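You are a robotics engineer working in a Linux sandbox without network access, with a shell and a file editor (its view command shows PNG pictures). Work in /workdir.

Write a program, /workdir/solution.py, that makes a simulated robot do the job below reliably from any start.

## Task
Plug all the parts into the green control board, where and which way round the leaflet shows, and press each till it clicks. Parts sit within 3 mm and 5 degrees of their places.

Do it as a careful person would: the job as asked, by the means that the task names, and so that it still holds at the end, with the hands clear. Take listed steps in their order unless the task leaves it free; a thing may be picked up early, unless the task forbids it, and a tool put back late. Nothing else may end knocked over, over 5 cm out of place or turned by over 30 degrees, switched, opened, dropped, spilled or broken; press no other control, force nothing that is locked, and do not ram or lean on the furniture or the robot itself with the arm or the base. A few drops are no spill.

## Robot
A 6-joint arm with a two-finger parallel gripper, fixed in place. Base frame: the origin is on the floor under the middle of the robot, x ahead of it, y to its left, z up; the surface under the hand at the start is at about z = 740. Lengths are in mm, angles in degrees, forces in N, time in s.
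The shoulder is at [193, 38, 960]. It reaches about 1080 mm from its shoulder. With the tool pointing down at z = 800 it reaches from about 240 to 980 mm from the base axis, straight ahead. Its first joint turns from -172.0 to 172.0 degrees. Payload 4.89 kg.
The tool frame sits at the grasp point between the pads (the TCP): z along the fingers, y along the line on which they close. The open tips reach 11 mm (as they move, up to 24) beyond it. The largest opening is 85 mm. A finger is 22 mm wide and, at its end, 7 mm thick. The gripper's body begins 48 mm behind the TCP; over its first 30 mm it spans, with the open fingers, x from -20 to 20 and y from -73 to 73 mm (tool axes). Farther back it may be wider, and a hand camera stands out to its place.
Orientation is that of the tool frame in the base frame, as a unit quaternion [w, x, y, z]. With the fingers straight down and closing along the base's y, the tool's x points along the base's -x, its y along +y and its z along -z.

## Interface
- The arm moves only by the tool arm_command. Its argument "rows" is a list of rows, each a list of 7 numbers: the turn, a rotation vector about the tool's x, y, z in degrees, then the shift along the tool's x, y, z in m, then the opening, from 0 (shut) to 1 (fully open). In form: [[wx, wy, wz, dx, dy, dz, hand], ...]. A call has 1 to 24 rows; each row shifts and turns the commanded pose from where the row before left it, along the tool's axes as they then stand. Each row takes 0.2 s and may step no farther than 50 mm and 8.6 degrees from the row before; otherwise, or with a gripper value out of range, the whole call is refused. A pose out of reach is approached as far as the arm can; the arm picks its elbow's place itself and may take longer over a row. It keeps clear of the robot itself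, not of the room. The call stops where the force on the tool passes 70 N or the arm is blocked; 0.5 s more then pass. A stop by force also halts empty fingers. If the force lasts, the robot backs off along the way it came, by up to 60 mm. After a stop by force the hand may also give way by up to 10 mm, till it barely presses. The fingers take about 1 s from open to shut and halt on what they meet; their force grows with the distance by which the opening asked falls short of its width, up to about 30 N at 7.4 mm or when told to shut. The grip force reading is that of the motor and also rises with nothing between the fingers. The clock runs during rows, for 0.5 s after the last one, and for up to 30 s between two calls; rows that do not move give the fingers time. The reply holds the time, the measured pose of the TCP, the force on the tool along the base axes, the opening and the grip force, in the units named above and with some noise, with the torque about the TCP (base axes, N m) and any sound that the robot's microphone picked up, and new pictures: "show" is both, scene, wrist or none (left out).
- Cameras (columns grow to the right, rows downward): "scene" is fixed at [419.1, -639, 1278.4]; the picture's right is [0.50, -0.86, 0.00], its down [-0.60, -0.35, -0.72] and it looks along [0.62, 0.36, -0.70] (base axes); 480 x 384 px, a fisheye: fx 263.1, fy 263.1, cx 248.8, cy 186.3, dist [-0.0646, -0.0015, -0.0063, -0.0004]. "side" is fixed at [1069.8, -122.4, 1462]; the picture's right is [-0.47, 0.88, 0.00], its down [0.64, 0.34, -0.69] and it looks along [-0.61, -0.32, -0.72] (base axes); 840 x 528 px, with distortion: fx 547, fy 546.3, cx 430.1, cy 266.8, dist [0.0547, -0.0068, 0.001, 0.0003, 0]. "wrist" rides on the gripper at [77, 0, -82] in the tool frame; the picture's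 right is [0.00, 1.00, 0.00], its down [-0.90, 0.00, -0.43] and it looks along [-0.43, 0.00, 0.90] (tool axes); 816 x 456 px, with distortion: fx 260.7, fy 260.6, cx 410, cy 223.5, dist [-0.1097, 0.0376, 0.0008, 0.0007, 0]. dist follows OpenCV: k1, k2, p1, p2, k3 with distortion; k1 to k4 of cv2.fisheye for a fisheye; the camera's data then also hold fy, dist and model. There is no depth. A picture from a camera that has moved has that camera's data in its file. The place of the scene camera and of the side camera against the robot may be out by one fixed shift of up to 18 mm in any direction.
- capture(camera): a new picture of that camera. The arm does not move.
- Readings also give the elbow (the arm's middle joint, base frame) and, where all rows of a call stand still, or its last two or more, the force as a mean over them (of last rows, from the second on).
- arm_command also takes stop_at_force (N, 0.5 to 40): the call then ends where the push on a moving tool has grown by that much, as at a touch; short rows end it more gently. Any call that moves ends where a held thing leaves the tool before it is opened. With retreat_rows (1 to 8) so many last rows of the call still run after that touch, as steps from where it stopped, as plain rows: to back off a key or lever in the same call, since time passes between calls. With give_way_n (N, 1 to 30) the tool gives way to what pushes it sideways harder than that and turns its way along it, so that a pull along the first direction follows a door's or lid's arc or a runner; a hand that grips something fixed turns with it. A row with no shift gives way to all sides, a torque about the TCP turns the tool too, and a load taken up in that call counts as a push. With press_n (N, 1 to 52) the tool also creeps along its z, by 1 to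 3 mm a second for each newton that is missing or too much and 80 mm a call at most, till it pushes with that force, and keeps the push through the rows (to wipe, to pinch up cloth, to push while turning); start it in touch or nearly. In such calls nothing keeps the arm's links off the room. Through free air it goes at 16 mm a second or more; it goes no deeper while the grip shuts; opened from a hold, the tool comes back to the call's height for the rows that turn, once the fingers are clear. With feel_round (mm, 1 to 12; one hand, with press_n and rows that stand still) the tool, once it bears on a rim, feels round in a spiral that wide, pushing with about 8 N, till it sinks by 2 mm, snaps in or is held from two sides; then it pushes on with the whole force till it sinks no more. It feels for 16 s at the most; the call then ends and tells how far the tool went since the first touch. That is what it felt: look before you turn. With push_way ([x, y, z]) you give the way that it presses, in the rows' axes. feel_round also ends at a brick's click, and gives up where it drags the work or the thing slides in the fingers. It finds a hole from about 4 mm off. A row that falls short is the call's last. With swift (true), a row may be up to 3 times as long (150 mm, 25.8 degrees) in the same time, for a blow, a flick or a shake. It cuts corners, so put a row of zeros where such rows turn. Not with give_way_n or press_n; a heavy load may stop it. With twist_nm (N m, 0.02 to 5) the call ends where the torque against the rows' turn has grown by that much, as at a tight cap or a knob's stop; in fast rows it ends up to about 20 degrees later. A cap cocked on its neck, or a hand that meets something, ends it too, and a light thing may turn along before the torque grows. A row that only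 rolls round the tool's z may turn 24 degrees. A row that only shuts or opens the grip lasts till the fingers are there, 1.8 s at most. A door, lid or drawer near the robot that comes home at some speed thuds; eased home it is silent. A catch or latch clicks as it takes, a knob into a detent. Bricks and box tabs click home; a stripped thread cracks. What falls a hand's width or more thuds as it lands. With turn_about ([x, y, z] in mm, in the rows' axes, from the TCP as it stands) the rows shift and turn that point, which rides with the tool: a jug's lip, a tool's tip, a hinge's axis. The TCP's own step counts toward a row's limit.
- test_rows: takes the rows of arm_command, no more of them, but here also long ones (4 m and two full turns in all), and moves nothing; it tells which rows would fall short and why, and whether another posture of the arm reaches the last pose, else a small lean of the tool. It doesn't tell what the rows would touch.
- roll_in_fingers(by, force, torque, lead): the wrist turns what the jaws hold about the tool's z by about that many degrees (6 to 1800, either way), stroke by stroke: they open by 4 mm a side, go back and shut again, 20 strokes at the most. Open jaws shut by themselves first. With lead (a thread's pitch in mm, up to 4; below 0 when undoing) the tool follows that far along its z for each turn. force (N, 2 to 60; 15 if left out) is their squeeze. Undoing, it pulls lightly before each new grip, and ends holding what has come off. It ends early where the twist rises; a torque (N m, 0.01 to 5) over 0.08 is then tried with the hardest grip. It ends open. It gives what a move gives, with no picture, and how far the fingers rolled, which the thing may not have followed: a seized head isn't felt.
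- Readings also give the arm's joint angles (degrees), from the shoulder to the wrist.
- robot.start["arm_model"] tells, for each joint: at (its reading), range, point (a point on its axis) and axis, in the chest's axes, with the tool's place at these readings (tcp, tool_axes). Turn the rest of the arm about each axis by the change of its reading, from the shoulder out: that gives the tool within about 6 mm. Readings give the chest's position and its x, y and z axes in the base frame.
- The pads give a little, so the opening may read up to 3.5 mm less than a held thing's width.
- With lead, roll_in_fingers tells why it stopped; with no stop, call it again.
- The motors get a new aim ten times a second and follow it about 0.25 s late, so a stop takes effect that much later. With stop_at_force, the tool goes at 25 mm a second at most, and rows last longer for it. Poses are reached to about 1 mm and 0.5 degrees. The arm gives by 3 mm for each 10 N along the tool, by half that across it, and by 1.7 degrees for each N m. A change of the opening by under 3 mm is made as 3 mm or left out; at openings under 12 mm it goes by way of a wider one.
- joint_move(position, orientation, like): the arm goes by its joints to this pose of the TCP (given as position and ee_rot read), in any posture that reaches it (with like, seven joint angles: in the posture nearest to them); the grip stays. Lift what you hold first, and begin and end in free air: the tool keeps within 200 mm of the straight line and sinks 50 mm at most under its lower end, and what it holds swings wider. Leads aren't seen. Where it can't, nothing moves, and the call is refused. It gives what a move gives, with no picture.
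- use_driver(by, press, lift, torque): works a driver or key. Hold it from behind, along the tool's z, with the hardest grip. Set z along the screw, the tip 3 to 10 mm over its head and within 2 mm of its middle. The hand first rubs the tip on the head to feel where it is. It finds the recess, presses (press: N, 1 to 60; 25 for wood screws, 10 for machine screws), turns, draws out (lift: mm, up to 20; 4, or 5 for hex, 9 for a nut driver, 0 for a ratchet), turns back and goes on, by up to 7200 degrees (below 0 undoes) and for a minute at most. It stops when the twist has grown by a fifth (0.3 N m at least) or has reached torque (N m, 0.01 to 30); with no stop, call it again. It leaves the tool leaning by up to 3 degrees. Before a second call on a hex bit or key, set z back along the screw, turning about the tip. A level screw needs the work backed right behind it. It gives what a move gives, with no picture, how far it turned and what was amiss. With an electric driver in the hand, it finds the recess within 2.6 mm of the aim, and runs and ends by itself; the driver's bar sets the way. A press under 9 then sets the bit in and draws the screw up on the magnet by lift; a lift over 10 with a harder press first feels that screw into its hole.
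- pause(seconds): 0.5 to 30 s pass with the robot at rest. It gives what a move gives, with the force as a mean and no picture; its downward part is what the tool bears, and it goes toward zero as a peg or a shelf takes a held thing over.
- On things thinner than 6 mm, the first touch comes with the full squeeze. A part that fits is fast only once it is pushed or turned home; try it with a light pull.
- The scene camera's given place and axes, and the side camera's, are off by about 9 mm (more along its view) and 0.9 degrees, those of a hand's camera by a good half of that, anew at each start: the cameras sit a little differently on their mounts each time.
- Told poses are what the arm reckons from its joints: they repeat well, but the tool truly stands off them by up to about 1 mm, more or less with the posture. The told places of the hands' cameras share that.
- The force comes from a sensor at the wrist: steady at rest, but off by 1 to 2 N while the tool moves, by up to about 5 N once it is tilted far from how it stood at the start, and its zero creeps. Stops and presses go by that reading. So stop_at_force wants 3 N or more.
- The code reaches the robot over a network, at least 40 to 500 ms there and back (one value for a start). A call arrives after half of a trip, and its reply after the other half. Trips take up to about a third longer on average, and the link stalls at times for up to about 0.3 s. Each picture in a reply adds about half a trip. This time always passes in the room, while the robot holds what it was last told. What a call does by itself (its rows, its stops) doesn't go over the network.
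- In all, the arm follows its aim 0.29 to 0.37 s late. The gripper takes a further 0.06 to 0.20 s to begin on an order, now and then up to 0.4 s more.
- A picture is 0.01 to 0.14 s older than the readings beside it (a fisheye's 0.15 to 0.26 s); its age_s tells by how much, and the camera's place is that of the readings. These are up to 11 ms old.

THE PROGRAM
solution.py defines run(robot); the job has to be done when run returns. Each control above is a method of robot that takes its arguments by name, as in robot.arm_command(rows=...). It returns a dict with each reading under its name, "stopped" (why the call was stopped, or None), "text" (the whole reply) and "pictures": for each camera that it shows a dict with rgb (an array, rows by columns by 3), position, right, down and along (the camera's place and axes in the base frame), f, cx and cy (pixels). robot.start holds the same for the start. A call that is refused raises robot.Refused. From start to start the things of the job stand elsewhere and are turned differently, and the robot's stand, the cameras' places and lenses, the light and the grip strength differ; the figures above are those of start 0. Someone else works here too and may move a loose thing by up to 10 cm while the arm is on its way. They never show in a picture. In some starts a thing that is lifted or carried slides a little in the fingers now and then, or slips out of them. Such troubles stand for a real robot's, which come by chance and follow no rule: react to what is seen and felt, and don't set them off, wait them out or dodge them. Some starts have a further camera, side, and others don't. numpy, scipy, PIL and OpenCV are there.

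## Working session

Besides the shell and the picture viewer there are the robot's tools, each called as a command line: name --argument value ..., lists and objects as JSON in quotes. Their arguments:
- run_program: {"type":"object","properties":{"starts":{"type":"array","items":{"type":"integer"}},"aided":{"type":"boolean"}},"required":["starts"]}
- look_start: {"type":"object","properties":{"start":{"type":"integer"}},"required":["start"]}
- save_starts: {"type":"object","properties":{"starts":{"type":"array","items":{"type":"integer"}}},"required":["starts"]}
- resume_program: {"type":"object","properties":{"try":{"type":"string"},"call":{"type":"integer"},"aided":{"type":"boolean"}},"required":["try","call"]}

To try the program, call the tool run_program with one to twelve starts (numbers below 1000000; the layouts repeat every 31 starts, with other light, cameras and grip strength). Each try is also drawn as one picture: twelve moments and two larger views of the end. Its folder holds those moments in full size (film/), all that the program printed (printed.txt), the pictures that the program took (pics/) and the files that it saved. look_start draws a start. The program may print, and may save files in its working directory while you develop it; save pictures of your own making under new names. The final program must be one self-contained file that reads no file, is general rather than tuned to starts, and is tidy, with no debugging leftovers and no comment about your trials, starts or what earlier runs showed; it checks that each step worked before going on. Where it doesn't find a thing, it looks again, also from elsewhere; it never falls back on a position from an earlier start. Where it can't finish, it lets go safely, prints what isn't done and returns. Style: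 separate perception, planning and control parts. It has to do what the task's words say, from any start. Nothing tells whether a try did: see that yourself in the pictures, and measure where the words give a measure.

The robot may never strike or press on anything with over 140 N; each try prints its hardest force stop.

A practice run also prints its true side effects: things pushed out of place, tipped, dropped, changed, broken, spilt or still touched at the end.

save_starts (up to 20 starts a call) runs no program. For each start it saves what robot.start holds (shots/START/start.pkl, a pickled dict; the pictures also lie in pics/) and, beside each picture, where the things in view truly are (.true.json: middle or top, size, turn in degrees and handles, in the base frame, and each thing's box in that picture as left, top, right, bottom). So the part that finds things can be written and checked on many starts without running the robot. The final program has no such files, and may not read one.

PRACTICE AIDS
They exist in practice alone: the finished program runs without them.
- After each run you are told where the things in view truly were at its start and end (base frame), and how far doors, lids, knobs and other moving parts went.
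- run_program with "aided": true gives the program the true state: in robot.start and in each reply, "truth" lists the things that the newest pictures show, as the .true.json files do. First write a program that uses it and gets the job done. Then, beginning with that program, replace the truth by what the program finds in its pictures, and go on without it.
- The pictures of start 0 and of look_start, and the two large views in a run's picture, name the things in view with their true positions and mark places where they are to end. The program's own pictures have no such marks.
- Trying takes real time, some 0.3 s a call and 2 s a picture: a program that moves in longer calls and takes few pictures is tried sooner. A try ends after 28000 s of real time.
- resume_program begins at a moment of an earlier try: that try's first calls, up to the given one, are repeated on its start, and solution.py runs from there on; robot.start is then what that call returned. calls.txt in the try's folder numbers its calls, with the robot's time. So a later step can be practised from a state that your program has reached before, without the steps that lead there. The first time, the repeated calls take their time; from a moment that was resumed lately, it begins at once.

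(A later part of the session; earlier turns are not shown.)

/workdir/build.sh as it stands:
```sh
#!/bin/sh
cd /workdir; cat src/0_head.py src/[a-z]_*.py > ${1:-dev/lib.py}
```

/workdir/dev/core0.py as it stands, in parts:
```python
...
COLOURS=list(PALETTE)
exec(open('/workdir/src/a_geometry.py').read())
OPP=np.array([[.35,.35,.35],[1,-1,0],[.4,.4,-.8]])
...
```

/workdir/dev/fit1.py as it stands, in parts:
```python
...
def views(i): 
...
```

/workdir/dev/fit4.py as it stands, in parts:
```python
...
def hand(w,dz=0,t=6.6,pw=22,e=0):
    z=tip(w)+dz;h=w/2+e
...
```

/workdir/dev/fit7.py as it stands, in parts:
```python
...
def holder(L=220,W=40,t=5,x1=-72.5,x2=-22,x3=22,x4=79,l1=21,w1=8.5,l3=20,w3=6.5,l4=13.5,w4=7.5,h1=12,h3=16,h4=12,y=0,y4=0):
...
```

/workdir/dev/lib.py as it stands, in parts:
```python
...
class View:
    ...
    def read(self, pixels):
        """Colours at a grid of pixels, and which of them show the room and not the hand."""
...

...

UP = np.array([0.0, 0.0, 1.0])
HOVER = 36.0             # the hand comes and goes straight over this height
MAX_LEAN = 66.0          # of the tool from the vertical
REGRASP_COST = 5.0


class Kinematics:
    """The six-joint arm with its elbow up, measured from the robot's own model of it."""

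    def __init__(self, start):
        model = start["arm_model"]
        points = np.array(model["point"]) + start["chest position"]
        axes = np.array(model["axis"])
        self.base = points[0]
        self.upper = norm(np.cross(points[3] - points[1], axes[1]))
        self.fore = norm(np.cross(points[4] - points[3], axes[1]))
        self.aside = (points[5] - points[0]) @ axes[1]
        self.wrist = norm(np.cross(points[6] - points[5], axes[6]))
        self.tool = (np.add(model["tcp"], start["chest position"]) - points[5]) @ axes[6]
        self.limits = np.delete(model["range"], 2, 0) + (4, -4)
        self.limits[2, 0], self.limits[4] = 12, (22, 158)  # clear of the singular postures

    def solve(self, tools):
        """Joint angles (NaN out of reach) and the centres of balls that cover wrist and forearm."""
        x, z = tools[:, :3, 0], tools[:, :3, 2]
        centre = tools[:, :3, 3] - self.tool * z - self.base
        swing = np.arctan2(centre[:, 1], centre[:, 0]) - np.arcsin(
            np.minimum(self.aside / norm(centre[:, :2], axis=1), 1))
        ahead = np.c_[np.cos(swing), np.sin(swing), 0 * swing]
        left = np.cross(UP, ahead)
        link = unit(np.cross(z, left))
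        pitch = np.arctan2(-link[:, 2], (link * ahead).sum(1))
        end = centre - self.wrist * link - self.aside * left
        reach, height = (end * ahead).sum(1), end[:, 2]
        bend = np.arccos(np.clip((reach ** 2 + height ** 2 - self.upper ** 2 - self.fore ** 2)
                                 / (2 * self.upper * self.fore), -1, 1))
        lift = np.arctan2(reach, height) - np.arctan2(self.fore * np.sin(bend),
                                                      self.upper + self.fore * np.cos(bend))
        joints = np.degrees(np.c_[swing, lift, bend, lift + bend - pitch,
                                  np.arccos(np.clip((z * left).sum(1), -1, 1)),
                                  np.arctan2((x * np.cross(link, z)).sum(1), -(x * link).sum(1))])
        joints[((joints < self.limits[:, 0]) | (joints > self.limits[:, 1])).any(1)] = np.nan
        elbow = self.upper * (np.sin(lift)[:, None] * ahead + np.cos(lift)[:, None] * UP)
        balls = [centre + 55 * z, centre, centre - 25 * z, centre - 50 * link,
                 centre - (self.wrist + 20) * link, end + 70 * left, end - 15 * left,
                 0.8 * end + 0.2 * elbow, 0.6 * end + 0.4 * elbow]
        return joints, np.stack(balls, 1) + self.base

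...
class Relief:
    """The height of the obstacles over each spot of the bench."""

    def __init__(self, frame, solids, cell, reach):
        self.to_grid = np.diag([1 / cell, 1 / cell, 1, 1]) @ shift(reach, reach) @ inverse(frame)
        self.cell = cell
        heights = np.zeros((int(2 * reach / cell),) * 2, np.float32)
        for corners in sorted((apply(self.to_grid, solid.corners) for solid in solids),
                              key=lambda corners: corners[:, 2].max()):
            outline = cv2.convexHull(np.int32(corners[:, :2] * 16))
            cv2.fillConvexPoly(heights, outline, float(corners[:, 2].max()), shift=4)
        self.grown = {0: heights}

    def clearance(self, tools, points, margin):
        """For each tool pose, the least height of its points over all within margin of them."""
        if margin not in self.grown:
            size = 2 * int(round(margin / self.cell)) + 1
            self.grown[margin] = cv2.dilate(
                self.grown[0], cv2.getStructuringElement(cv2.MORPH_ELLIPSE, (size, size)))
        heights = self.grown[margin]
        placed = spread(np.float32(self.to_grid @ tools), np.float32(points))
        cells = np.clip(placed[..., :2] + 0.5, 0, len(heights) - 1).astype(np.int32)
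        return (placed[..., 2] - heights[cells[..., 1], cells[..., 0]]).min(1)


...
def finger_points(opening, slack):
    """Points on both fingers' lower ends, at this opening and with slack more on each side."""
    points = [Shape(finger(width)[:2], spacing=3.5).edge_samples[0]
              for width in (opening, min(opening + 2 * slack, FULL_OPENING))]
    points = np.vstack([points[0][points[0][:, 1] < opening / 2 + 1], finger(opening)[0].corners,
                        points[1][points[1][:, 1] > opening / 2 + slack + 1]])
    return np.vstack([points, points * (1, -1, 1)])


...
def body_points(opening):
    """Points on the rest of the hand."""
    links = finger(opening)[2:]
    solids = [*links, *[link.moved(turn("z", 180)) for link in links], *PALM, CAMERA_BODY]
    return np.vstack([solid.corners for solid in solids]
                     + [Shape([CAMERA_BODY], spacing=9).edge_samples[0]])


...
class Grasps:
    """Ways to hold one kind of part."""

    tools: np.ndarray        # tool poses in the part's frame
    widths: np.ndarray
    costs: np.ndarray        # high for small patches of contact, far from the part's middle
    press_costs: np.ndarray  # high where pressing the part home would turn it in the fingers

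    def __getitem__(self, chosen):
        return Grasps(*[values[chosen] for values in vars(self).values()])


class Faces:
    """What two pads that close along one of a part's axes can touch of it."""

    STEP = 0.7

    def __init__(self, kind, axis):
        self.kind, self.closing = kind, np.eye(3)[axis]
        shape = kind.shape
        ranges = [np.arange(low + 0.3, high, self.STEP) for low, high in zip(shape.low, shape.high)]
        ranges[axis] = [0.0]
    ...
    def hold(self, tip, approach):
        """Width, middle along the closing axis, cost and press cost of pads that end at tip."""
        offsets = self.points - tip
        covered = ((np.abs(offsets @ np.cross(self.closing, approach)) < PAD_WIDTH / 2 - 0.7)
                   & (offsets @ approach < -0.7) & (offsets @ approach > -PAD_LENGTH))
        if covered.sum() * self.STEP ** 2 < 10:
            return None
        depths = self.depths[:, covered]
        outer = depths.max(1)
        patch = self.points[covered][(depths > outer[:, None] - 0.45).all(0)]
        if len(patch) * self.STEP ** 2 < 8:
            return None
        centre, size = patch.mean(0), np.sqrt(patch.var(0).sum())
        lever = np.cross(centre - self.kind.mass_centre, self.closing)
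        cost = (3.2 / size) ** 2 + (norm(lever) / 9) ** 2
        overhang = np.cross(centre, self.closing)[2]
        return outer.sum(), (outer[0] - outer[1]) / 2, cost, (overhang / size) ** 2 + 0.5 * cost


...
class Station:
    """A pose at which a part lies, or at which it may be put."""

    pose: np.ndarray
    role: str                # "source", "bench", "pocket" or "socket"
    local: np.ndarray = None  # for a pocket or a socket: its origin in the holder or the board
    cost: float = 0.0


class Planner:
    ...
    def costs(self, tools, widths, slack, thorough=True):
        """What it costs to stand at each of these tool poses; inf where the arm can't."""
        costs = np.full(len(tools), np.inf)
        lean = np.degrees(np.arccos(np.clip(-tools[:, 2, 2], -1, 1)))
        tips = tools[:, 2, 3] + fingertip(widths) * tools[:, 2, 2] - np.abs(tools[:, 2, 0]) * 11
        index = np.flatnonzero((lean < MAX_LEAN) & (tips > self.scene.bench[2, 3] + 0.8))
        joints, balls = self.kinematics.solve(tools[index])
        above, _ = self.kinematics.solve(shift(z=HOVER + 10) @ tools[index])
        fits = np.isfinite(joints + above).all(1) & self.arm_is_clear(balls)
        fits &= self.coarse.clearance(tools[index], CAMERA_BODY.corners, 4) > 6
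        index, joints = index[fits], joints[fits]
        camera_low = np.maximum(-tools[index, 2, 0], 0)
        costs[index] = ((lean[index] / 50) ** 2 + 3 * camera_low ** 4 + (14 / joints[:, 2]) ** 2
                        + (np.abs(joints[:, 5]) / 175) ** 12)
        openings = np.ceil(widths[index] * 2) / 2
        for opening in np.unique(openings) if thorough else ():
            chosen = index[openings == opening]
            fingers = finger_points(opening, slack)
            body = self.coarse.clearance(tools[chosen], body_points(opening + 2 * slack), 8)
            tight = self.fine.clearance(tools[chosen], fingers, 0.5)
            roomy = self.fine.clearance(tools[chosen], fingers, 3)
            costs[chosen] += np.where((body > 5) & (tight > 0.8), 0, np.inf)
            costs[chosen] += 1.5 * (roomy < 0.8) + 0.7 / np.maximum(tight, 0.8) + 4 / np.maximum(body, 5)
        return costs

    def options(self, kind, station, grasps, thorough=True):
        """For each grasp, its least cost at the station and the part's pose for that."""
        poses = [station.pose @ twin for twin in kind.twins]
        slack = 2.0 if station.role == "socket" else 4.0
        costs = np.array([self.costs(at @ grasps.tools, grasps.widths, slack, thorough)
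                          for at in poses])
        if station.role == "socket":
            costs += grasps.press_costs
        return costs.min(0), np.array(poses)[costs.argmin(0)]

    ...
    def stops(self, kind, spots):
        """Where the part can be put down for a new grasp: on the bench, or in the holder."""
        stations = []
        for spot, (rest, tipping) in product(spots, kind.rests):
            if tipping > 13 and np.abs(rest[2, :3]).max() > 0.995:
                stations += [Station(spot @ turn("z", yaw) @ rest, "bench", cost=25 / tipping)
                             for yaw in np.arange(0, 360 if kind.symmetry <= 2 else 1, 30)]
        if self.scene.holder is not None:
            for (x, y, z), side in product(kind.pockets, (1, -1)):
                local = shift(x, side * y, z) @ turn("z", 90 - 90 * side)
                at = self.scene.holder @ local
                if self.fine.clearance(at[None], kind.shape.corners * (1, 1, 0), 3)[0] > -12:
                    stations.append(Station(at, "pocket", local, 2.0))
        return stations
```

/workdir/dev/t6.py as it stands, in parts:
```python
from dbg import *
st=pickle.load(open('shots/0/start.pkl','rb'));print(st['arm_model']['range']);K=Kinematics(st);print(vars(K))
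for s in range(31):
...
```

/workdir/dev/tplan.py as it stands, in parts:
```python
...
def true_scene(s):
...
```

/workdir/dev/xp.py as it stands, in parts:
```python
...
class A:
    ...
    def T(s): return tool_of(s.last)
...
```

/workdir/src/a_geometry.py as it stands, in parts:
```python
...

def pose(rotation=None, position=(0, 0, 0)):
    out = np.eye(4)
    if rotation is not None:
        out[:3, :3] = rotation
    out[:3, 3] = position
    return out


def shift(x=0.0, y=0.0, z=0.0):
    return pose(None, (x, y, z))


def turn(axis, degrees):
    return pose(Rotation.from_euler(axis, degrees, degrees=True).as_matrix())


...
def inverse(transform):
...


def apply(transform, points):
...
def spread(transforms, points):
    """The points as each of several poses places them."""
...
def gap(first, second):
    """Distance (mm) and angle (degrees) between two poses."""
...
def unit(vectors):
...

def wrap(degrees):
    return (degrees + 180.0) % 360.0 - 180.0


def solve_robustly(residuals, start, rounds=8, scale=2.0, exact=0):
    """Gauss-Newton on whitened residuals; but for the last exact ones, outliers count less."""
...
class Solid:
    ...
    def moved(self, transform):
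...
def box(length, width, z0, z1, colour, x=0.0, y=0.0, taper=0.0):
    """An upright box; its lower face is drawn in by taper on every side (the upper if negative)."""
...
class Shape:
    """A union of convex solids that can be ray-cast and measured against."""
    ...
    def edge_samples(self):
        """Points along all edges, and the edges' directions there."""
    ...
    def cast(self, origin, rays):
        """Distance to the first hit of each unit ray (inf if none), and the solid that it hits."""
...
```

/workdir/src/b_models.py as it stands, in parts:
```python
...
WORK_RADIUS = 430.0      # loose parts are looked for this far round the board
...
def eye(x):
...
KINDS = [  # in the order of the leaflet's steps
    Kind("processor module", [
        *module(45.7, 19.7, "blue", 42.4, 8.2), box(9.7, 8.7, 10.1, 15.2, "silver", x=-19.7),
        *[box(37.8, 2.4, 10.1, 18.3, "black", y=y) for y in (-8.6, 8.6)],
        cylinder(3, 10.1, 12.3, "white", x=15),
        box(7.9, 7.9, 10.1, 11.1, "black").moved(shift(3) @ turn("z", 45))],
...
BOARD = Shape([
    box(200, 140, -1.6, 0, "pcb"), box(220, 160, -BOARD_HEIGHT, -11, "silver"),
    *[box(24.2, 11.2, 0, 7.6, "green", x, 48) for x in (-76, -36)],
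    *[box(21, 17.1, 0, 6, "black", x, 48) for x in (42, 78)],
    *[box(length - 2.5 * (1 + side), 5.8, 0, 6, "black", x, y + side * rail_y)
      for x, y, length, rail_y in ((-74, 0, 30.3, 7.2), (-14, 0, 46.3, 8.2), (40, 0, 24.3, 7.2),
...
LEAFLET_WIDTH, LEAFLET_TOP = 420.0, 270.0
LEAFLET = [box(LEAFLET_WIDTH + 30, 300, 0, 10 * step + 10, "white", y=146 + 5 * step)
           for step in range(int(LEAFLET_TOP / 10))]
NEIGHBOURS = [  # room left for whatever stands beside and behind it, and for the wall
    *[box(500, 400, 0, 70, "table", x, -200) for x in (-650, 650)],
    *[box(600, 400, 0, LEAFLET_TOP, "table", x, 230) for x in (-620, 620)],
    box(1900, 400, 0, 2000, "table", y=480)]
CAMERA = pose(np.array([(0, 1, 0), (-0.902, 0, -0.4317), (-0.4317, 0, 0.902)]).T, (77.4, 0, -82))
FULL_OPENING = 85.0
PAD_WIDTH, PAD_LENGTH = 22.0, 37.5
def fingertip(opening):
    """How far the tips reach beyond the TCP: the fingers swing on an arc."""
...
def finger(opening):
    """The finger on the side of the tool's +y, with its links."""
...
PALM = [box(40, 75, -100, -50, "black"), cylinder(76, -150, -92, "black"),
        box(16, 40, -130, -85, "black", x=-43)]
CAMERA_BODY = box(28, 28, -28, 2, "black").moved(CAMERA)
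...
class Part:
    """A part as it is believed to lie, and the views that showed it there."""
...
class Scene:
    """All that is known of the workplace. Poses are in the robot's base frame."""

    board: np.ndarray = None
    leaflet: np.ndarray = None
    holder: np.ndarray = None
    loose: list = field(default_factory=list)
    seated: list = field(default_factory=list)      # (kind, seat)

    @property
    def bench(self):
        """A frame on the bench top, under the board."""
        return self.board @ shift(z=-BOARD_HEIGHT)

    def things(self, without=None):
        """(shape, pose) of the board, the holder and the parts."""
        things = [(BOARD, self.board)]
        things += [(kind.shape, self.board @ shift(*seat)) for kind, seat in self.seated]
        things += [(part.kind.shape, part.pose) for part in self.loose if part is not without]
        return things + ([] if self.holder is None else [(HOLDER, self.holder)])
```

```bash
cd /workdir && python3 - <<'E'
import re
p='src/a_geometry.py';s=open(p).read()
s=s.replace('''def pose(rotation=None, position=(0, 0, 0)):
    out = np.eye(4)
    if rotation is not None:
        out[:3, :3] = rotation
    out[:3, 3] = position
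    return out


def shift(x=0.0, y=0.0, z=0.0):
    return pose(None, (x, y, z))


def turn(axis, degrees):
    return pose(Rotation.from_euler(axis, degrees, degrees=True).as_matrix())
''','''UP = np.array([0.0, 0.0, 1.0])


def pose(rotation, position=(0, 0, 0)):
    out = np.eye(4)
    out[:3, :3], out[:3, 3] = rotation, position
    return out


def shift(x=0.0, y=0.0, z=0.0):
    return pose(np.eye(3), (x, y, z))


def turn(axis, degrees):
    """A turn about "x", "y" or "z"; a stack of poses for an array of angles."""
    i, j = {"x": (1, 2), "y": (2, 0), "z": (0, 1)}[axis]
    angles = np.radians(degrees)
    out = np.tile(np.eye(4), (*np.shape(angles), 1, 1))
    out[..., i, i] = out[..., j, j] = np.cos(angles)
    out[..., j, i], out[..., i, j] = np.sin(angles), -np.sin(angles)
    return out


def turned_about(point, rotation):
    return shift(*point) @ rotation @ shift(*-np.asarray(point))
''')
s=s.replace('''def wrap(degrees):
    return (degrees + 180.0) % 360.0 - 180.0


''','''def angle_between(first, second):
    return np.degrees(np.arccos(np.clip((unit(first) * unit(second)).sum(-1), -1, 1)))


''')
open(p,'w').write(s)
E
cat > src/d_planning.py <<'E'


# ======================================================================================
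# Planning: what the arm can reach, how to grasp and regrasp, and which way to go
# ======================================================================================

HOVER = 36.0             # the hand comes and goes straight over this height
MAX_LEAN = 66.0          # of the tool from the vertical
REGRASP_COST = 5.0
SLACK = {"source": 3.0, "bench": 3.0, "pocket": 3.0, "socket": 2.0}  # of each open finger


class Kinematics:
    """The six-joint arm with its elbow up, measured from the robot's own model of it."""

    def __init__(self, start):
        model = start["arm_model"]
        points = np.array(model["point"]) + start["chest position"]
        axes = np.array(model["axis"])
        self.base = points[0]
        self.upper = norm(np.cross(points[3] - points[1], axes[1]))
        self.fore = norm(np.cross(points[4] - points[3], axes[1]))
        self.aside = (points[5] - points[0]) @ axes[1]
        self.wrist = norm(np.cross(points[6] - points[5], axes[6]))
        self.tool = (np.add(model["tcp"], start["chest position"]) - points[5]) @ axes[6]
        self.limits = np.delete(model["range"], 2, 0) + (6, -6)
        self.limits[2, 0], self.limits[4] = 12, (24, 156)  # clear of the singular postures

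    def solve(self, tools, leeway=0.0):
        """Joint angles (NaN out of reach) and the centres of balls that cover wrist and forearm."""
        x, z = tools[:, :3, 0], tools[:, :3, 2]
        centre = tools[:, :3, 3] - self.tool * z - self.base
        swing = np.arctan2(centre[:, 1], centre[:, 0]) - np.arcsin(
            np.minimum(self.aside / norm(centre[:, :2], axis=1), 1))
        ahead = np.c_[np.cos(swing), np.sin(swing), 0 * swing]
        left = np.cross(UP, ahead)
        link = unit(np.cross(z, left))
        pitch = np.arctan2(-link[:, 2], (link * ahead).sum(1))
        end = centre - self.wrist * link - self.aside * left
        reach, height = (end * ahead).sum(1), end[:, 2]
        bend = np.arccos(np.clip((reach ** 2 + height ** 2 - self.upper ** 2 - self.fore ** 2)
                                 / (2 * self.upper * self.fore), -1, 1))
        lift = np.arctan2(reach, height) - np.arctan2(self.fore * np.sin(bend),
                                                      self.upper + self.fore * np.cos(bend))
        joints = np.degrees(np.c_[swing, lift, bend, lift + bend - pitch,
                                  np.arccos(np.clip((z * left).sum(1), -1, 1)),
                                  np.arctan2((x * np.cross(link, z)).sum(1), -(x * link).sum(1))])
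        beyond = (joints < self.limits[:, 0] - leeway) | (joints > self.limits[:, 1] + leeway)
        joints[beyond.any(1) | (reach < 200)] = np.nan
        elbow = self.upper * (np.sin(lift)[:, None] * ahead + np.cos(lift)[:, None] * UP)
        balls = [centre + 55 * z, centre, centre - 25 * z, centre - 50 * link,
                 centre - (self.wrist + 20) * link, end + 70 * left, end - 15 * left,
                 0.8 * end + 0.2 * elbow, 0.6 * end + 0.4 * elbow]
        return joints, np.stack(balls, 1) + self.base

    def forward(self, joints):
        swing, lift, bend, first, second, roll = joints.T
        return (shift(*self.base) @ turn("z", swing) @ turn("y", lift) @ shift(z=self.upper)
                @ turn("y", bend) @ shift(0, self.aside, self.fore) @ turn("y", -first)
                @ shift(self.wrist) @ turn("x", 90 - second) @ turn("y", 180) @ turn("z", roll)
                @ shift(z=self.tool))


class Relief:
    """The height of the obstacles over each spot of the bench."""

    def __init__(self, frame, solids, cell, reach):
        self.to_grid = np.diag([1 / cell, 1 / cell, 1, 1]) @ shift(reach, reach) @ inverse(frame)
        self.cell = cell
        heights = np.zeros((int(2 * reach / cell),) * 2, np.float32)
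        for corners in sorted((apply(self.to_grid, solid.corners) for solid in solids),
                              key=lambda corners: corners[:, 2].max()):
            outline = cv2.convexHull(np.int32(corners[:, :2] * 16))
            cv2.fillConvexPoly(heights, outline, float(corners[:, 2].max()), shift=4)
        self.grown = {0: heights}

    def clearances(self, tools, points, margin):
        """For each tool pose, the heights of its points over all that is within margin of them."""
        if margin not in self.grown:
            size = 2 * int(round(margin / self.cell)) + 1
            self.grown[margin] = cv2.dilate(
                self.grown[0], cv2.getStructuringElement(cv2.MORPH_ELLIPSE, (size, size)))
        heights = self.grown[margin]
        placed = spread(np.float32(self.to_grid @ tools), np.float32(points))
        cells = np.clip(placed[..., :2] + 0.5, 0, len(heights) - 1).astype(np.int32)
        return placed[..., 2] - heights[cells[..., 1], cells[..., 0]]

    def clearance(self, tools, points, margin):
        return self.clearances(tools, points, margin).min(1)

    def arm_is_clear(self, balls):
        return self.clearance(np.eye(4)[None], balls, 52) > 54


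@cache
def finger_points(opening, slack):
    """Points on both fingers' lower ends, at this opening and with slack more on each side."""
    points = [Shape(finger(width)[:2], spacing=3.5).edge_samples[0]
              for width in (opening, min(opening + 2 * slack, FULL_OPENING))]
    points = np.vstack([points[0][points[0][:, 1] < opening / 2 + 1], finger(opening)[0].corners,
                        points[1][points[1][:, 1] > opening / 2 + slack + 1]])
    return np.vstack([points, points * (1, -1, 1)])


@cache
def body_points(opening):
    """Points on the rest of the hand."""
    links = finger(opening)[2:]
    solids = [*links, *[link.moved(turn("z", 180)) for link in links], *PALM, CAMERA_BODY]
    return np.vstack([solid.corners for solid in solids]
                     + [Shape([CAMERA_BODY], spacing=9).edge_samples[0]])


def hover_over(tool, height=HOVER):
    """The tool drawn back upward, in the plane of its pads."""
    closing = tool[:3, 1]
    return shift(*height * unit(UP - closing[2] * closing)) @ tool


# ---- grasps ----

@dataclass
class Grasps:
    """Ways to hold one kind of part."""

    tools: np.ndarray        # tool poses in the part's frame
    widths: np.ndarray
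    costs: np.ndarray        # high for small patches of contact, far from the part's middle
    press_costs: np.ndarray  # high where pressing the part home would turn it in the fingers

    def __getitem__(self, chosen):
        return Grasps(*[values[chosen] for values in vars(self).values()])


class Faces:
    """What two pads that close along one of a part's axes can touch of it."""

    STEP = 0.7

    def __init__(self, kind, axis):
        self.kind, self.closing = kind, np.eye(3)[axis]
        shape = kind.shape
        ranges = [np.arange(low + 0.3, high, self.STEP) for low, high in zip(shape.low, shape.high)]
        ranges[axis] = [0.0]
        points = np.array(list(product(*ranges)))
        depths = []
        for side in (1, -1):
            source = shape.middle + 4000 * side * self.closing
            depths.append(source @ self.closing * side - shape.cast(source, unit(points - source))[0])
        solid = np.isfinite(depths).all(0)
        self.points, self.depths = points[solid], np.array(depths)[:, solid]

    def hold(self, tip, approach):
        """Width, middle along the closing axis, cost and press cost of pads that end at tip."""
        offsets = self.points - tip
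        covered = ((np.abs(offsets @ np.cross(self.closing, approach)) < PAD_WIDTH / 2 - 0.7)
                   & (offsets @ approach < -0.7) & (offsets @ approach > -PAD_LENGTH))
        if not covered.any():
            return None
        depths = self.depths[:, covered]
        outer = depths.max(1)
        patch = self.points[covered][(depths > outer[:, None] - 0.45).all(0)]
        if len(patch) * self.STEP ** 2 < 8 or (outer < self.depths.max(1) - 1.0).any():
            return None
        centre, size = patch.mean(0), np.sqrt(patch.var(0).sum())
        lever = np.cross(centre - self.kind.mass_centre, self.closing)
        cost = (3.2 / size) ** 2 + (norm(lever) / 9) ** 2
        overhang = np.cross(centre, self.closing)[2]
        return outer.sum(), (outer[0] - outer[1]) / 2, cost, (overhang / size) ** 2 + 0.5 * cost


@cache
def grasps_of(kind):
    found = []
    for axis in (0, 2) if kind.symmetry > 2 else (0, 1, 2):
        faces = Faces(kind, axis)
        for pitch in np.arange(0, 360, 5.0):
            approach = Rotation.from_rotvec(np.radians(pitch) * faces.closing).apply(
                np.roll(faces.closing, 1))
            across = np.cross(faces.closing, approach)
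            middle = kind.mass_centre @ approach
            for aside, depth in product((-9, -4.5, 0, 4.5, 9), np.arange(middle - 7, middle + 10, 1.3)):
                tip = depth * approach + (kind.mass_centre @ across + aside) * across
                held = faces.hold(tip, approach)
                if held is None or held[2] > 5:
                    continue
                width, offset, cost, press_cost = held
                tool = pose(np.c_[across, faces.closing, approach],
                            tip + offset * faces.closing - fingertip(width) * approach)
                for side in (tool, tool @ turn("z", 180)):
                    found.append((side, width, cost + (aside / 12) ** 2, press_cost))
    return Grasps(*map(np.array, zip(*found)))


@dataclass(eq=False)
class Station:
    """A pose at which a part lies, or at which it may be put."""

    pose: np.ndarray
    role: str                # "source", "bench", "pocket" or "socket"
    cost: float = 0.0
    seat: tuple = None       # of a socket


class Planner:
    """Plans the handling of one part, in one state of the scene."""

    def __init__(self, kinematics, scene, kind, without=None):
        self.kinematics, self.scene, self.kind = kinematics, scene, kind
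        solids = scene.obstacles(without)
        self.fine = Relief(scene.bench, solids, 0.5, WORK_RADIUS + 40)
        self.coarse = Relief(scene.bench, solids, 4.0, 900)
        self.clutter = Relief(scene.bench, scene.clutter, 1.0, WORK_RADIUS + 40)

    def costs(self, tools, widths, slack, thorough=True):
        """What it costs to stand at each of these tool poses; inf where the arm can't."""
        costs = np.full(len(tools), np.inf)
        lean = angle_between(tools[:, :3, 2], -UP)
        tips = tools[:, 2, 3] + fingertip(widths) * tools[:, 2, 2] - np.abs(tools[:, 2, 0]) * 11
        index = np.flatnonzero((lean < MAX_LEAN) & (tips > self.scene.bench[2, 3] + 0.8))
        joints, balls = self.kinematics.solve(tools[index])
        above, _ = self.kinematics.solve(shift(z=HOVER + 10) @ tools[index])
        fits = np.isfinite(joints + above).all(1) & self.coarse.arm_is_clear(balls)
        fits &= self.coarse.clearance(tools[index], CAMERA_BODY.corners, 4) > 6
        index, joints = index[fits], joints[fits]
        camera_low = np.maximum(-tools[index, 2, 0], 0)
        costs[index] = ((lean[index] / 50) ** 2 + 3 * camera_low ** 4 + (14 / joints[:, 2]) ** 2
                        + (np.abs(joints[:, 5]) / 175) ** 12)
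        openings = np.ceil(widths[index] * 2) / 2
        for opening in np.unique(openings) if thorough else ():
            chosen = index[openings == opening]
            fingers = finger_points(opening, slack)
            body = self.coarse.clearance(tools[chosen], body_points(opening + 2 * slack), 8)
            tight = self.fine.clearance(tools[chosen], fingers, 0.5)
            roomy = self.fine.clearance(tools[chosen], fingers, 3)
            tangled = self.clutter.clearances(tools[chosen], fingers, 2) < 0
            costs[chosen] += np.where((body > 5) & (tight > 0.8), 0, np.inf)
            costs[chosen] += (1.5 * (roomy < 0.8) + 0.7 / np.maximum(tight, 0.8) + 4 / np.maximum(body, 5)
                              + np.sqrt(tangled.sum(1)) * 2)
        return costs

    def options(self, station, grasps, thorough=True):
        """For each grasp, its least cost at the station and the part's pose for that."""
        poses = np.array([station.pose @ twin for twin in self.kind.twins])
        costs = np.array([self.costs(at @ grasps.tools, grasps.widths, SLACK[station.role], thorough)
                          for at in poses])
        if station.role == "socket":
            costs += grasps.press_costs
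        return costs.min(0), poses[costs.argmin(0)]

    def first_leg(self, first_grasps, first_costs, goals):
        """The cheapest way to begin toward a goal, with regrasps on the way where it takes them.

        Returns the index of the first grasp and the station to go to, or None.
        """
        arrive = np.array([self.options(goal, first_grasps)[0] + goal.cost for goal in goals])
        total = first_costs + arrive
        if total.min() < first_costs.min() + REGRASP_COST + 3:
            chosen, grasp = np.unravel_index(total.argmin(), total.shape)
            return grasp, goals[chosen]
        grasps, stations = grasps_of(self.kind), goals + self.stops()
        is_goal = np.arange(len(stations)) < len(goals)
        extra = np.array([station.cost for station in stations])
        arrive, onward = (np.array([self.options(s, held, s in goals)[0] for s in stations])
                          for held in (first_grasps, grasps))
        checked = is_goal.copy()
        while True:
            remaining, following = np.where(is_goal, extra, np.inf), np.full(len(stations), -1)
            for _ in range(3):
                holding = onward + remaining[:, None]
                leaving = onward + grasps.costs + holding.min(0)
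                better = ~is_goal & (leaving.min(1) + REGRASP_COST + extra < remaining)
                following[better] = holding.argmin(0)[leaving.argmin(1)][better]
                remaining[better] = (leaving.min(1) + REGRASP_COST + extra)[better]
            total = first_costs + arrive + remaining[:, None]
            chosen, grasp = np.unravel_index(total.argmin(), total.shape)
            if not np.isfinite(total[chosen, grasp]):
                return None
            chain = [chosen]
            while following[chain[-1]] >= 0:
                chain.append(following[chain[-1]])
            if checked[chain].all():
                return grasp, stations[chosen]
            for index in np.array(chain)[~checked[chain]]:
                arrive[index] = self.options(stations[index], first_grasps)[0]
                onward[index] = self.options(stations[index], grasps)[0]
                checked[index] = True

    def plan_pick(self, part, goals):
        """A grasp (one of Grasps), the tool's pose for it and where to take the part; or None."""
        grasps = grasps_of(self.kind)
        costs, poses = self.options(Station(part.pose, "source"), grasps)
        usable = np.flatnonzero(np.isfinite(costs))
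        leg = self.first_leg(grasps[usable], (costs + grasps.costs)[usable], goals) if len(usable) else None
        if leg is None:
            return None
        best = usable[leg[0]]
        return grasps[[best]], poses[best] @ grasps.tools[best], leg[1]

    def plan_put(self, grasp, station):
        """The tool's pose that sets the held part at the station, or None."""
        costs, poses = self.options(station, grasp)
        return poses[0] @ grasp.tools[0] if np.isfinite(costs[0]) else None

    def sockets(self):
        free = [seat for seat in self.kind.seats if (self.kind, seat) not in self.scene.seated]
        return [Station(self.scene.board @ shift(*seat), "socket", 3.0 * rank, seat)
                for rank, seat in enumerate(free)]

    def free_spots(self, count=3):
        """Frames on the bench with room all round, well within the arm's reach."""
        points = self.scene.bench_points
        frames = np.array([shift(*point) for point in points])
        room = sum((relief.clearance(frames, np.zeros((1, 3)), margin) > -0.5) * 1.0
                   for relief, margin in ((self.coarse, 48), (self.coarse, 64), (self.coarse, 88),
                                          (self.clutter, 25), (self.clutter, 35)))
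        worth = room - (norm(points[:, :2] - self.kinematics.base[:2], axis=1) / 200 - 3.2) ** 2
        worth[self.coarse.clearance(frames, np.zeros((1, 3)), 32) < -0.5] = -np.inf
        spots = []
        while len(spots) < count and np.isfinite(worth.max()):
            spots.append(frames[worth.argmax()])
            worth[norm(points - points[worth.argmax()], axis=1) < 110] = -np.inf
        return spots

    def rests_at(self, spots):
        """The steady ways to set the part down at these spots."""
        yaws = np.arange(0, 360 if self.kind.symmetry <= 2 else 1, 30)
        return [Station(spot @ turn("z", yaw) @ rest, "bench", 25 / tipping + 0.3 * rank)
                for (rank, spot), (rest, tipping), yaw in product(enumerate(spots), self.kind.rests, yaws)
                if tipping > 13 and np.abs(rest[2, :3]).max() > 0.995]

    def stops(self):
        """Where the part can be put down for a new grasp: on the bench, or in the holder."""
        stations = self.rests_at(self.free_spots(2))
        if self.scene.holder is not None:
            for (x, y, z), side in product(self.kind.pockets, (1, -1)):
                at = self.scene.holder @ shift(x, side * y, z) @ turn("z", 90 - 90 * side)
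                if self.fine.clearance(at[None], self.kind.shape.corners * (1, 1, 0), 3)[0] > -12:
                    stations.append(Station(at, "pocket", 2.0))
        return stations


# ---- viewpoints and routes ----

class Navigator:
    """Finds poses and ways in free air, for the hand at one opening with what it carries."""

    def __init__(self, kinematics, scene, opening, load=np.zeros((0, 3))):
        self.kinematics = kinematics
        unknown = LEAFLET_TOP + 10 if scene.leaflet is None else 24
        blanket = box(3000, 3000, 0, unknown, "table").moved(scene.bench)
        self.relief = Relief(scene.bench, scene.obstacles() + [blanket], 4.0, 900)
        opening = float(np.ceil(opening))
        self.points = np.vstack([finger_points(opening, 0.0)[::3], body_points(opening), load])

    def survey(self, tools, leeway=0.0):
        """For each tool pose: the joint angles, and the hand's clearance; -inf where the arm can't."""
        joints, balls = self.kinematics.solve(tools, leeway)
        possible = np.isfinite(joints).all(1) & self.relief.arm_is_clear(balls)
        clearance = np.full(len(tools), -np.inf)
        clearance[possible] = self.relief.clearance(tools[possible], self.points, 8)
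        return joints, clearance

    def viewpoint(self, target, distance, current, earlier=()):
        """A tool pose nearby from which the camera sees the target, and not as the earlier views."""
        tilt, azimuth, roll = np.array([(0, 0, roll) for roll in range(0, 360, 15)] + list(
            product((12, 24, 36, 48, 60), range(0, 360, 30), range(0, 360, 20)))).T
        aims = shift(*target) @ turn("z", azimuth) @ turn("y", tilt) @ turn("z", roll - azimuth)
        scales = (1.0, 1.2, 1.5, 2.0)
        cameras = np.vstack([aims @ shift(z=distance * scale) @ turn("x", 180 - 15) for scale in scales])
        tools = cameras @ inverse(CAMERA)
        joints, clearance = self.survey(tools)
        here = self.kinematics.solve(current[None], 10)[0]
        costs = (np.tile((tilt / 30) ** 2, len(scales)) + np.repeat(scales, len(tilt)) * 6
                 + np.nan_to_num(np.abs(joints - here).max(1)) / 120 + (20 / joints[:, 2]) ** 2)
        for view in earlier:
            sights = angle_between(cameras[:, :3, 3] - target, view.origin - target)
            sides = angle_between(cameras[:, :3, 0], view.pose[:3, 0])
            costs += 3 * np.exp(-(sights / 30) ** 2) + 1.5 * np.exp(-(sides / 50) ** 2)
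        costs[clearance < 15] = np.inf
        return tools[costs.argmin()] if np.isfinite(costs.min()) else None

    def risen(self, tool):
        """The tool raised straight up until it is free to go sideways, or as far as it gets."""
        tools = np.array([shift(z=height) @ tool for height in range(0, 330, 5)])
        joints, clearance = self.survey(tools, 4)
        reachable = np.logical_and.accumulate(np.isfinite(joints).all(1))
        return tools[np.where(reachable, np.minimum(clearance, 6), -np.inf).argmax()]

    def route(self, start, goal):
        """Closely spaced tool poses from over the start to over the goal, or None."""
        ends = np.array([self.risen(start), self.risen(goal)])
        joints, clearance = self.survey(ends, 4)
        shares = np.linspace(0, 1, 121)[:, None]
        bump = np.sin(np.pi * shares) ** 0.7
        wanted = min(5, clearance.min() - 1) + min(12, gap(*ends)[0] / 15) * bump[:, 0] ** 2
        postures = joints[0] + shares * (joints[1] - joints[0])
        for lift, straight in product((0, 15, 35, 70, 120, 200, 300), (True, False)):
            if straight:
                tools = self.kinematics.forward(postures)
                tools[:, :3, 3] = (1 - shares) * ends[0, :3, 3] + shares * ends[1, :3, 3] + lift * bump * UP
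            else:
                tools = self.kinematics.forward(postures - lift / 12 * bump * (0, 1, 0, 1, 0, 0))
            angles, clearance = self.survey(tools, 5)
            if (clearance > wanted).all() and np.abs(np.diff(angles, axis=0)).max() < 8:
                return tools
        return None
E
python3 - <<'E'
p='/workdir/src/b_models.py';s=open(p).read()
s=s.replace('''    seated: list = field(default_factory=list)      # (kind, seat)
''','''    seated: list = field(default_factory=list)      # (kind, seat)
    clutter: list = field(default_factory=list)     # solids over leads and other low things
    bench_points: np.ndarray = None                 # a grid over what is surely bench
''')
s+='''
    def obstacles(self, without=None):
        solids = [solid.moved(at) for shape, at in self.things(without) for solid in shape.solids]
        if self.leaflet is not None:
            solids += [solid.moved(self.leaflet) for solid in LEAFLET + NEIGHBOURS]
        return solids
'''
open(p,'w').write(s)
E
./build.sh; cat > dev/t7.py <<'E'
from dbg import *
from scipy.spatial import Delaunay
LF=pickle.load(open('dev/leaflets.pkl','rb'))
K=Kinematics(pickle.load(open('shots/0/start.pkl','rb')))
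def desc(T): return '%s%2.0f'%('H' if T[2,0]>0 else 'L',angle_between(T[:3,2],-UP))
for s in map(int,sys.argv[1:]):
    t0=time.time();sc,T=true_scene(s);sc.leaflet,sc.holder=LF[s]
    hull=Delaunay(np.vstack([[p.middle[:2] for p in sc.loose],apply(sc.board,BOARD.corners)[:,:2]]))
    g=apply(sc.bench,np.array(list(product(range(-400,401,20),range(-400,401,20),[0]))));sc.bench_points=g[hull.find_simplex(g[:,:2])>=0]
    out=[];cur=shift(400,0,1050)@turn('y',180)
    for k in KINDS:
        for _ in k.seats:
            cands=[p for p in sc.loose if p.kind is k]
            if not cands: out.append(k.name[:4]+':absent');continue
            part=cands[0];txt=k.name[:4]+':'
            for leg in range(4):
                P=Planner(K,sc,k,part);r=P.plan_pick(part,P.sockets())
                if r is None: txt+='***FAIL(r=%d)'%norm(part.middle[:2]-K.base[:2]);sc.loose.remove(part);break
                g,tool,st=r;put=P.plan_put(g,st)
                c1=P.costs(tool[None],g.widths,3)[0];c2=P.options(st,g)[0][0]
                txt+='%s%s>%s%s'%('xyz'[np.abs(g.tools[0][:3,1]).argmax()],desc(tool),desc(put),'' if st.role=='socket' else '['+st.role+']')
                if c1+c2+g.costs[0]>7.5: txt+='(%.1f,%.1f,%.1f)'%(c1,g.costs[0],c2)
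                if Navigator(K,sc,g.widths[0]+20).route(cur,hover_over(tool)) is None: txt+='!R1'
                sc.loose.remove(part)
                if Navigator(K,sc,g.widths[0],apply(inverse(g.tools[0]),k.shape.corners)).route(hover_over(tool),hover_over(put)) is None: txt+='!R2'
                cur=hover_over(put)
                if st.role=='socket': sc.seated.append((k,st.seat));break
                part=Part(k,st.pose);sc.loose.append(part)
            out.append(txt)
    print(s,' '.join(out),round(time.time()-t0),flush=True)
E
(python3 dev/t7.py $(seq 0 15) > /tmp/a.txt 2>&1 & python3 dev/t7.py $(seq 16 30) > /tmp/b.txt 2>&1; wait); cat /tmp/a.txt /tmp/b.txt
```

```text
0 proc:yH 0>H 0 moto:yH 0>H 0 moto:yH 0>H 0 radi:xL26>H65[bench]yL 0>L 0 rela:xL35>H55 rela:xH45>L45(1.7,1.2,5.2) term:xH60>L30 term:xL40>H50(2.0,1.5,5.9) blad:xH60>L30(2.7,4.9,5.6) disp:xH15>H15 buzz:xL 0>L 0 dist:xH55>L35 spee:xL 0>L 0 42
1 proc:yL 5>L 5 moto:yH 0>H 0 moto:yL 0>L 0 radi:xL26>H65[bench]yL 0>L 0 rela:xH45>L45 rela:xH50>L40 term:xH50>L40(2.7,1.4,4.2) term:xH60>L30 blad:xH55>L35(2.4,5.4,6.5) disp:yH 0>H 0 buzz:xL 0>L 0 dist:xH53>L30(3.8,2.2,5.2) spee:xL 0>L 0 11
2 proc:yL 0>L 0 moto:yL 0>L 0 moto:yL 0>L 0 radi:xL26>H65[bench]yH 0>H 0 rela:xH50>L40 rela:xH50>L40 term:xH50>L40 term:xL25>H65[bench]yL 0>L 0 blad:xH55>L35(2.4,5.4,6.5) disp:yH 0>H 0 buzz:xL 0>L 0 dist:***FAIL(r=537) spee:xL 0>L 0 17
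3 proc:yL 5>L 5 moto:xH 0>H 0 moto:yL 0>L 0 radi:xL26>H65[bench]yL 0>L 0 rela:xH60>L30 rela:xH50>L40(2.1,1.2,4.3) term:xH60>L30 term:xL40>H50(2.2,1.5,5.8) blad:xL 0>L 0[bench]xH60>L30(2.5,4.9,5.6) disp:yH 0>H 0 buzz:xL 5>L 5 dist:xL25>H65[pocket]yL 0>L 0 spee:xL 0>L 0 15
4 proc:yL 0>L 0 moto:xH 0>H 0 moto:yL 0>L 0 radi:xH61>L30(2.1,2.0,6.7) rela:xH45>L45 rela:xH60>L30 term:xH55>L35 term:xL40>H50(1.8,1.5,5.9) blad:xL 0>L 0[bench]xH60>L30(2.5,4.9,5.6) disp:yH 0>H 0 buzz:xL 0>L 0 dist:xL45>H45 spee:xL 0>L 0 13
5 proc:yH 0>H 0 moto:xH 0>H 0 moto:yH 0>H 0 radi:xH 1>L 0[bench]xH65>L25[bench]yH 0>H 0 rela:zL 5>L 5[bench]xH60>L30 rela:xH50>L40(2.1,1.2,4.3) term:xH45>L45(1.8,2.4,6.3) term:xH55>L35(2.2,1.4,4.4) blad:xH55>L35(2.4,5.4,6.5) disp:xH20>H20 buzz:xL10>L10 dist:xH65>L25 spee:xL 0>L 0 27
6 proc:yL 0>L 0 moto:xH 0>H 0 moto:yH 0>H 0 radi:xH 1>L 0[bench]xH65>L25[bench]yH 0>H 0 rela:xH50>L40 rela:xH50>L40(2.4,1.2,4.3) term:xH60>L30 term:xH60>L30(2.2,2.0,5.2) blad:xL 0>L 0[bench]xH60>L30(2.5,4.9,5.6) disp:yH 0>H 0 buzz:xL 5>L 5 dist:xL30>H60[pocket]yH 0>H 0 spee:xL 0>L 0 23
7 proc:***FAIL(r=925) moto:xH 0>H 0 moto:yL 0>L 0 radi:xL 4>L 5[bench]xH65>L25(2.6,1.1,4.2) rela:xH45>L45 rela:xH60>L30 term:zL10>L10[bench]xH60>L30 term:xH55>L35(1.8,1.4,4.4) blad:xH60>L30(2.5,4.9,5.6) disp:yH 0>H 0 buzz:xL 0>L 0 dist:xH45>L45 spee:xL 0>L 0 14
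8 proc:yH 0>H 0 moto:xH 0>H 0 moto:yL 0>L 0 radi:xL26>H65[bench]yL10>L10 rela:xH60>L30 rela:xH45>L45(1.5,1.2,5.2) term:xH60>L30 term:xL40>H50(1.9,1.5,5.8) blad:xH 0>H 0[bench]xH60>L30(2.5,4.9,5.6) disp:yL 5>L 5 buzz:xL10>L10 dist:xL45>H45 spee:xL 0>L 0 14
9 proc:yL 0>L 0 moto:xH 0>H 0 moto:yH 0>H 0 radi:xH61>L30[bench]yH 0>H 0 rela:xH35>L55(1.3,1.3,5.2) rela:xH65>L25 term:xH60>L30 term:xH60>L30 blad:xH55>L35(2.3,5.4,6.5) disp:yH 0>H 0 buzz:xL 5>L 5 dist:xL45>H45 spee:xL 0>L 0 11
10 proc:yL15>L15 moto:xL 0>L 0 moto:yH 0>H 0 radi:xH 1>L 0[bench]xH65>L25[bench]yH 0>H 0 rela:xL35>H55 rela:xH45>L45(1.3,1.2,5.2) term:zL 0>L 0[bench]xH60>L30 term:zL20>L20[bench]xH65>L25 blad:***FAIL(r=626) disp:xL 5>L 5 buzz:xL 5>L 5 dist:xH60>L30 spee:xL 0>L 0 26
11 proc:yH 5>H 5 moto:xH 0>H 0 moto:yH 0>H 0 radi:xL26>H65[bench]yL10>L10 rela:xL35>H55 rela:xH65>L25 term:zH 0>H 0[bench]xH60>L30 term:xL40>H50(1.7,1.5,5.9) blad:xL 0>L 0[bench]xH60>L30(2.5,4.9,5.7) disp:xL15>L15 buzz:xL10>L10 dist:xL30>H60[pocket]yL 0>L 0 spee:xL 0>L 0 22
12 proc:yH 0>H 0 moto:xL 0>L 0 moto:yL 0>L 0 radi:xH 1>L 0[bench]xH65>L25(2.6,1.1,3.9) rela:xL30>H60(1.7,2.6,6.0) rela:xH45>L45(1.7,1.2,5.2) term:xH55>L35 term:xH55>L35(2.1,1.4,4.4) blad:xH 0>H 0[bench]xH60>L30(2.5,4.9,5.6) disp:yL 0>L 0 buzz:xL 0>L 0 dist:xH60>L30 spee:xL 0>L 0 19
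13 proc:yH 0>H 0 moto:xH 0>H 0 moto:yH 0>H 0 radi:xH61>L30[bench]yH 0>H 0 rela:xH50>L40 rela:xH65>L25 term:xH55>L35 term:xH60>L30(2.4,2.1,3.2) blad:xL 0>L 0[bench]xH60>L30(2.5,4.9,5.6) disp:yH 0>H 0 buzz:xL10>L10 dist:xH60>L30 spee:xL 0>L 0 14
14 proc:yL10>L10 moto:xH 0>H 0 moto:yH 0>H 0 radi:xL26>H65[bench]yL 5>L 5 rela:xH65>L25 rela:zL 0>L 0[bench]xH65>L25 term:xL15>L15[bench]xH60>L30 term:xH60>L30 blad:xH55>L35(2.4,5.4,6.6) disp:yH35>H35[bench]yH 0>H 0 buzz:xL20>L20 dist:xH65>L25 spee:xL 0>L 0 39
15 proc:***FAIL(r=950) moto:xH 0>H 0 moto:yH 0>H 0 radi:xL 4>L 5[bench]xH65>L25[bench]yL 5>L 5 rela:xL15>L15[bench]xH65>L25 rela:xL35>H55(2.2,1.3,5.5) term:xH45>L45(1.7,2.4,6.3) term:zL 0>L 0[bench]xH65>L25 blad:xH55>L35(2.3,5.4,6.6) disp:yH 0>H 0 buzz:xL10>L10 dist:xH55>L35 spee:xL 0>L 0 34
16 proc:yH20>H20 moto:xH 0>H 0 moto:yH 0>H 0 radi:xH61>L30[bench]yH 0>H 0 rela:xH65>L25 rela:xH45>L45(1.6,1.2,5.2) term:xH55>L35 term:xH55>L35(2.2,1.4,4.4) blad:xH 0>H 0[bench]xH60>L30(2.5,4.9,5.6) disp:yH 0>H 0 buzz:xL 0>L 0 dist:xH60>L30 spee:xL 0>L 0 43
17 proc:***FAIL(r=930) moto:xH 0>H 0 moto:yH 0>H 0 radi:xH 1>L 0[bench]xH65>L25(2.6,1.1,4.3) rela:xH60>L30 rela:xH50>L40(2.2,1.2,4.3) term:zH15>H15[bench]xH60>L30 term:xH55>L35(2.1,1.4,4.4) blad:xH 0>H 0[bench]xH60>L30(2.5,4.9,5.6) disp:yH 0>H 0 buzz:xL 0>L 0 dist:xH55>L35 spee:xL 0>L 0 16
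18 proc:yL20>L20[bench]yH 0>H 0 moto:xL 0>L 0 moto:yH 0>H 0 radi:xH 1>L 0[bench]xH65>L25[bench]yL 5>L 5 rela:xH50>L40 rela:xL45>H45(2.2,1.2,4.5) term:xH55>L35 term:xH50>L40(2.0,1.4,5.3) blad:xH60>L30(2.5,4.9,5.6) disp:xL20>L20 buzz:xL10>L10 dist:xL45>H45 spee:xL 0>L 0 20
19 proc:yH 0>H 0 moto:yL 0>L 0 moto:yH 0>H 0 radi:xL26>H65[bench]yL 0>L 0 rela:xL25>H65[bench]yL 0>L 0 rela:zL 0>L 0[bench]xH65>L25 term:xH60>L30 term:zH 0>H 0[bench]xH65>L25 blad:xL 0>L 0[bench]xH60>L30(2.5,4.9,5.6) disp:yL 0>L 0 buzz:xL 5>L 5 dist:xL35>H55 spee:xL 0>L 0 32
20 proc:yL 0>L 0 moto:xH 0>H 0 moto:yL 0>L 0 radi:xH61>L30[bench]yL 0>L 0 rela:xH60>L30 rela:xH50>L40(2.0,1.2,4.3) term:xH55>L35 term:xH60>L30(2.4,2.1,3.1) blad:xH60>L30(2.5,4.9,5.6) disp:yL 0>L 0 buzz:xL 0>L 0 dist:xH60>L30 spee:xL 0>L 0 12
21 proc:***FAIL(r=987) moto:xL 0>L 0 moto:yH 0>H 0 radi:xL41>H50[bench]yH 0>H 0 rela:xH50>L40 rela:xH45>L45(1.3,1.2,5.2) term:xL50>H40(2.9,1.8,3.7) term:xH50>L40(2.0,1.4,5.3) blad:xL 0>L 0[bench]xH60>L30(2.5,4.9,5.6) disp:yH 0>H 0 buzz:xL 0>L 0 dist:xL45>H45 spee:xL 0>L 0 16
22 proc:yH 0>H 0 moto:xH 0>H 0 moto:yH 0>H 0 radi:xH 1>L 0[bench]xH60>L30(2.0,2.0,6.6) rela:xH50>L40 rela:xL25>H65[bench]yL 0>L 0 term:zL10>L10[bench]xH60>L30 term:xL40>H50(1.7,1.5,5.8) blad:xL 0>L 0[bench]xH60>L30(2.7,4.9,5.6) disp:yH 0>H 0 buzz:xL 5>L 5 dist:xH65>L25 spee:xL 0>L 0 30
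23 proc:yH 0>H 0 moto:xH 0>H 0 moto:yH 0>H 0 radi:xH29>H30[bench]xH65>L25[bench]yL10>L10 rela:xH60>L30 rela:xL45>H45(2.2,1.2,4.6) term:xH50>H50[bench]xH60>L30 term:zL 5>L 5[bench]xH65>L25 blad:xL 5>L 5[bench]xH60>L30(2.5,4.9,5.6) disp:yL25>L25[bench]yH 0>H 0 buzz:xL10>L10 dist:xL30>H60[pocket]yL 0>L 0 spee:xL 0>L 0 35
24 proc:yL 0>L 0 moto:xL 0>L 0 moto:yH 0>H 0 radi:xL26>H65[bench]yH 0>H 0 rela:xH65>L25 rela:xH45>L45(1.9,1.2,5.2) term:xL50>H40(2.9,1.8,3.7) term:xL30>H60[bench]yH 0>H 0 blad:xH60>L30(2.5,4.9,5.6) disp:yL 5>L 5 buzz:xL 0>L 0 dist:xL45>H45 spee:xL 0>L 0 18
25 proc:yL 0>L 0 moto:xH 0>H 0 moto:yH 0>H 0 radi:xL26>H65[bench]yL 0>L 0 rela:xL35>H55 rela:xH60>L30 term:xH55>L35(1.8,2.4,5.5) term:zL 0>L 0[bench]xH60>L30 blad:xH60>L30(2.5,4.9,5.6) disp:yL 0>L 0 buzz:xL 5>L 5 dist:xH65>L25 spee:xL 0>L 0 17
26 proc:yL 0>L 0 moto:xH 0>H 0 moto:yH 0>H 0 radi:xH 1>L 0[bench]xH65>L25[bench]yH 0>H 0 rela:xH65>L25 rela:xH65>L25 term:xH50>L40 term:xH65>L25 blad:xL 0>L 0[bench]xH60>L30(2.5,4.9,5.6) disp:yL 5>L 5 buzz:xL10>L10 dist:xL45>H45 spee:xL10>L10 19
27 proc:***FAIL(r=969) moto:xH 0>H 0 moto:yL10>L10 radi:xL26>H65[bench]yL 0>L 0 rela:xH60>L30 rela:xH60>L30 term:xH60>L30 term:xH55>L35(2.1,1.4,4.4) blad:xL 0>L 0[bench]xH60>L30(2.6,4.9,5.6) disp:xL25>L25 buzz:xH40>H40 dist:xL25>H65[pocket]yL 0>L 0 spee:xL 0>L 0 13
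28 proc:yH 0>H 0 moto:xH 0>H 0 moto:yL 0>L 0 radi:xL36>H55[bench]yH 0>H 0 rela:xH50>L40 rela:xL45>H45(2.2,1.2,4.5) term:xH55>L35 term:xL35>H55(1.9,2.4,6.3) blad:xH 0>H 0[bench]xH60>L30(2.5,4.9,5.6) disp:xH 0>H 0 buzz:xL 5>L 5 dist:xH45>L45 spee:xL10>L10 17
29 proc:yL20>L20 moto:xH 0>H 0 moto:yH 0>H 0 radi:xL26>H65[bench]yH 0>H 0 rela:xH60>L30 rela:xH60>L30 term:xH60>L30 term:xH65>L25 blad:xH 0>H 0[bench]xH60>L30(2.5,4.9,5.6) disp:yH 0>H 0 buzz:xL10>L10 dist:xL30>H60[pocket]yL 0>L 0 spee:xL10>L10 15
30 proc:yL 0>L 0 moto:xH 0>H 0 moto:yL 0>L 0 radi:xL26>H65[bench]yL 0>L 0 rela:xH35>L55(1.4,1.3,5.2) rela:xL35>H55(1.8,1.3,5.7) term:xH43>L40(2.9,1.4,4.2) term:xH65>L25 blad:xL 5>L 5[bench]xH60>L30(2.5,4.9,5.6) disp:yL15>L15 buzz:xL 5>L 5 dist:xH60>L30 spee:xL 0>L 0 19
```

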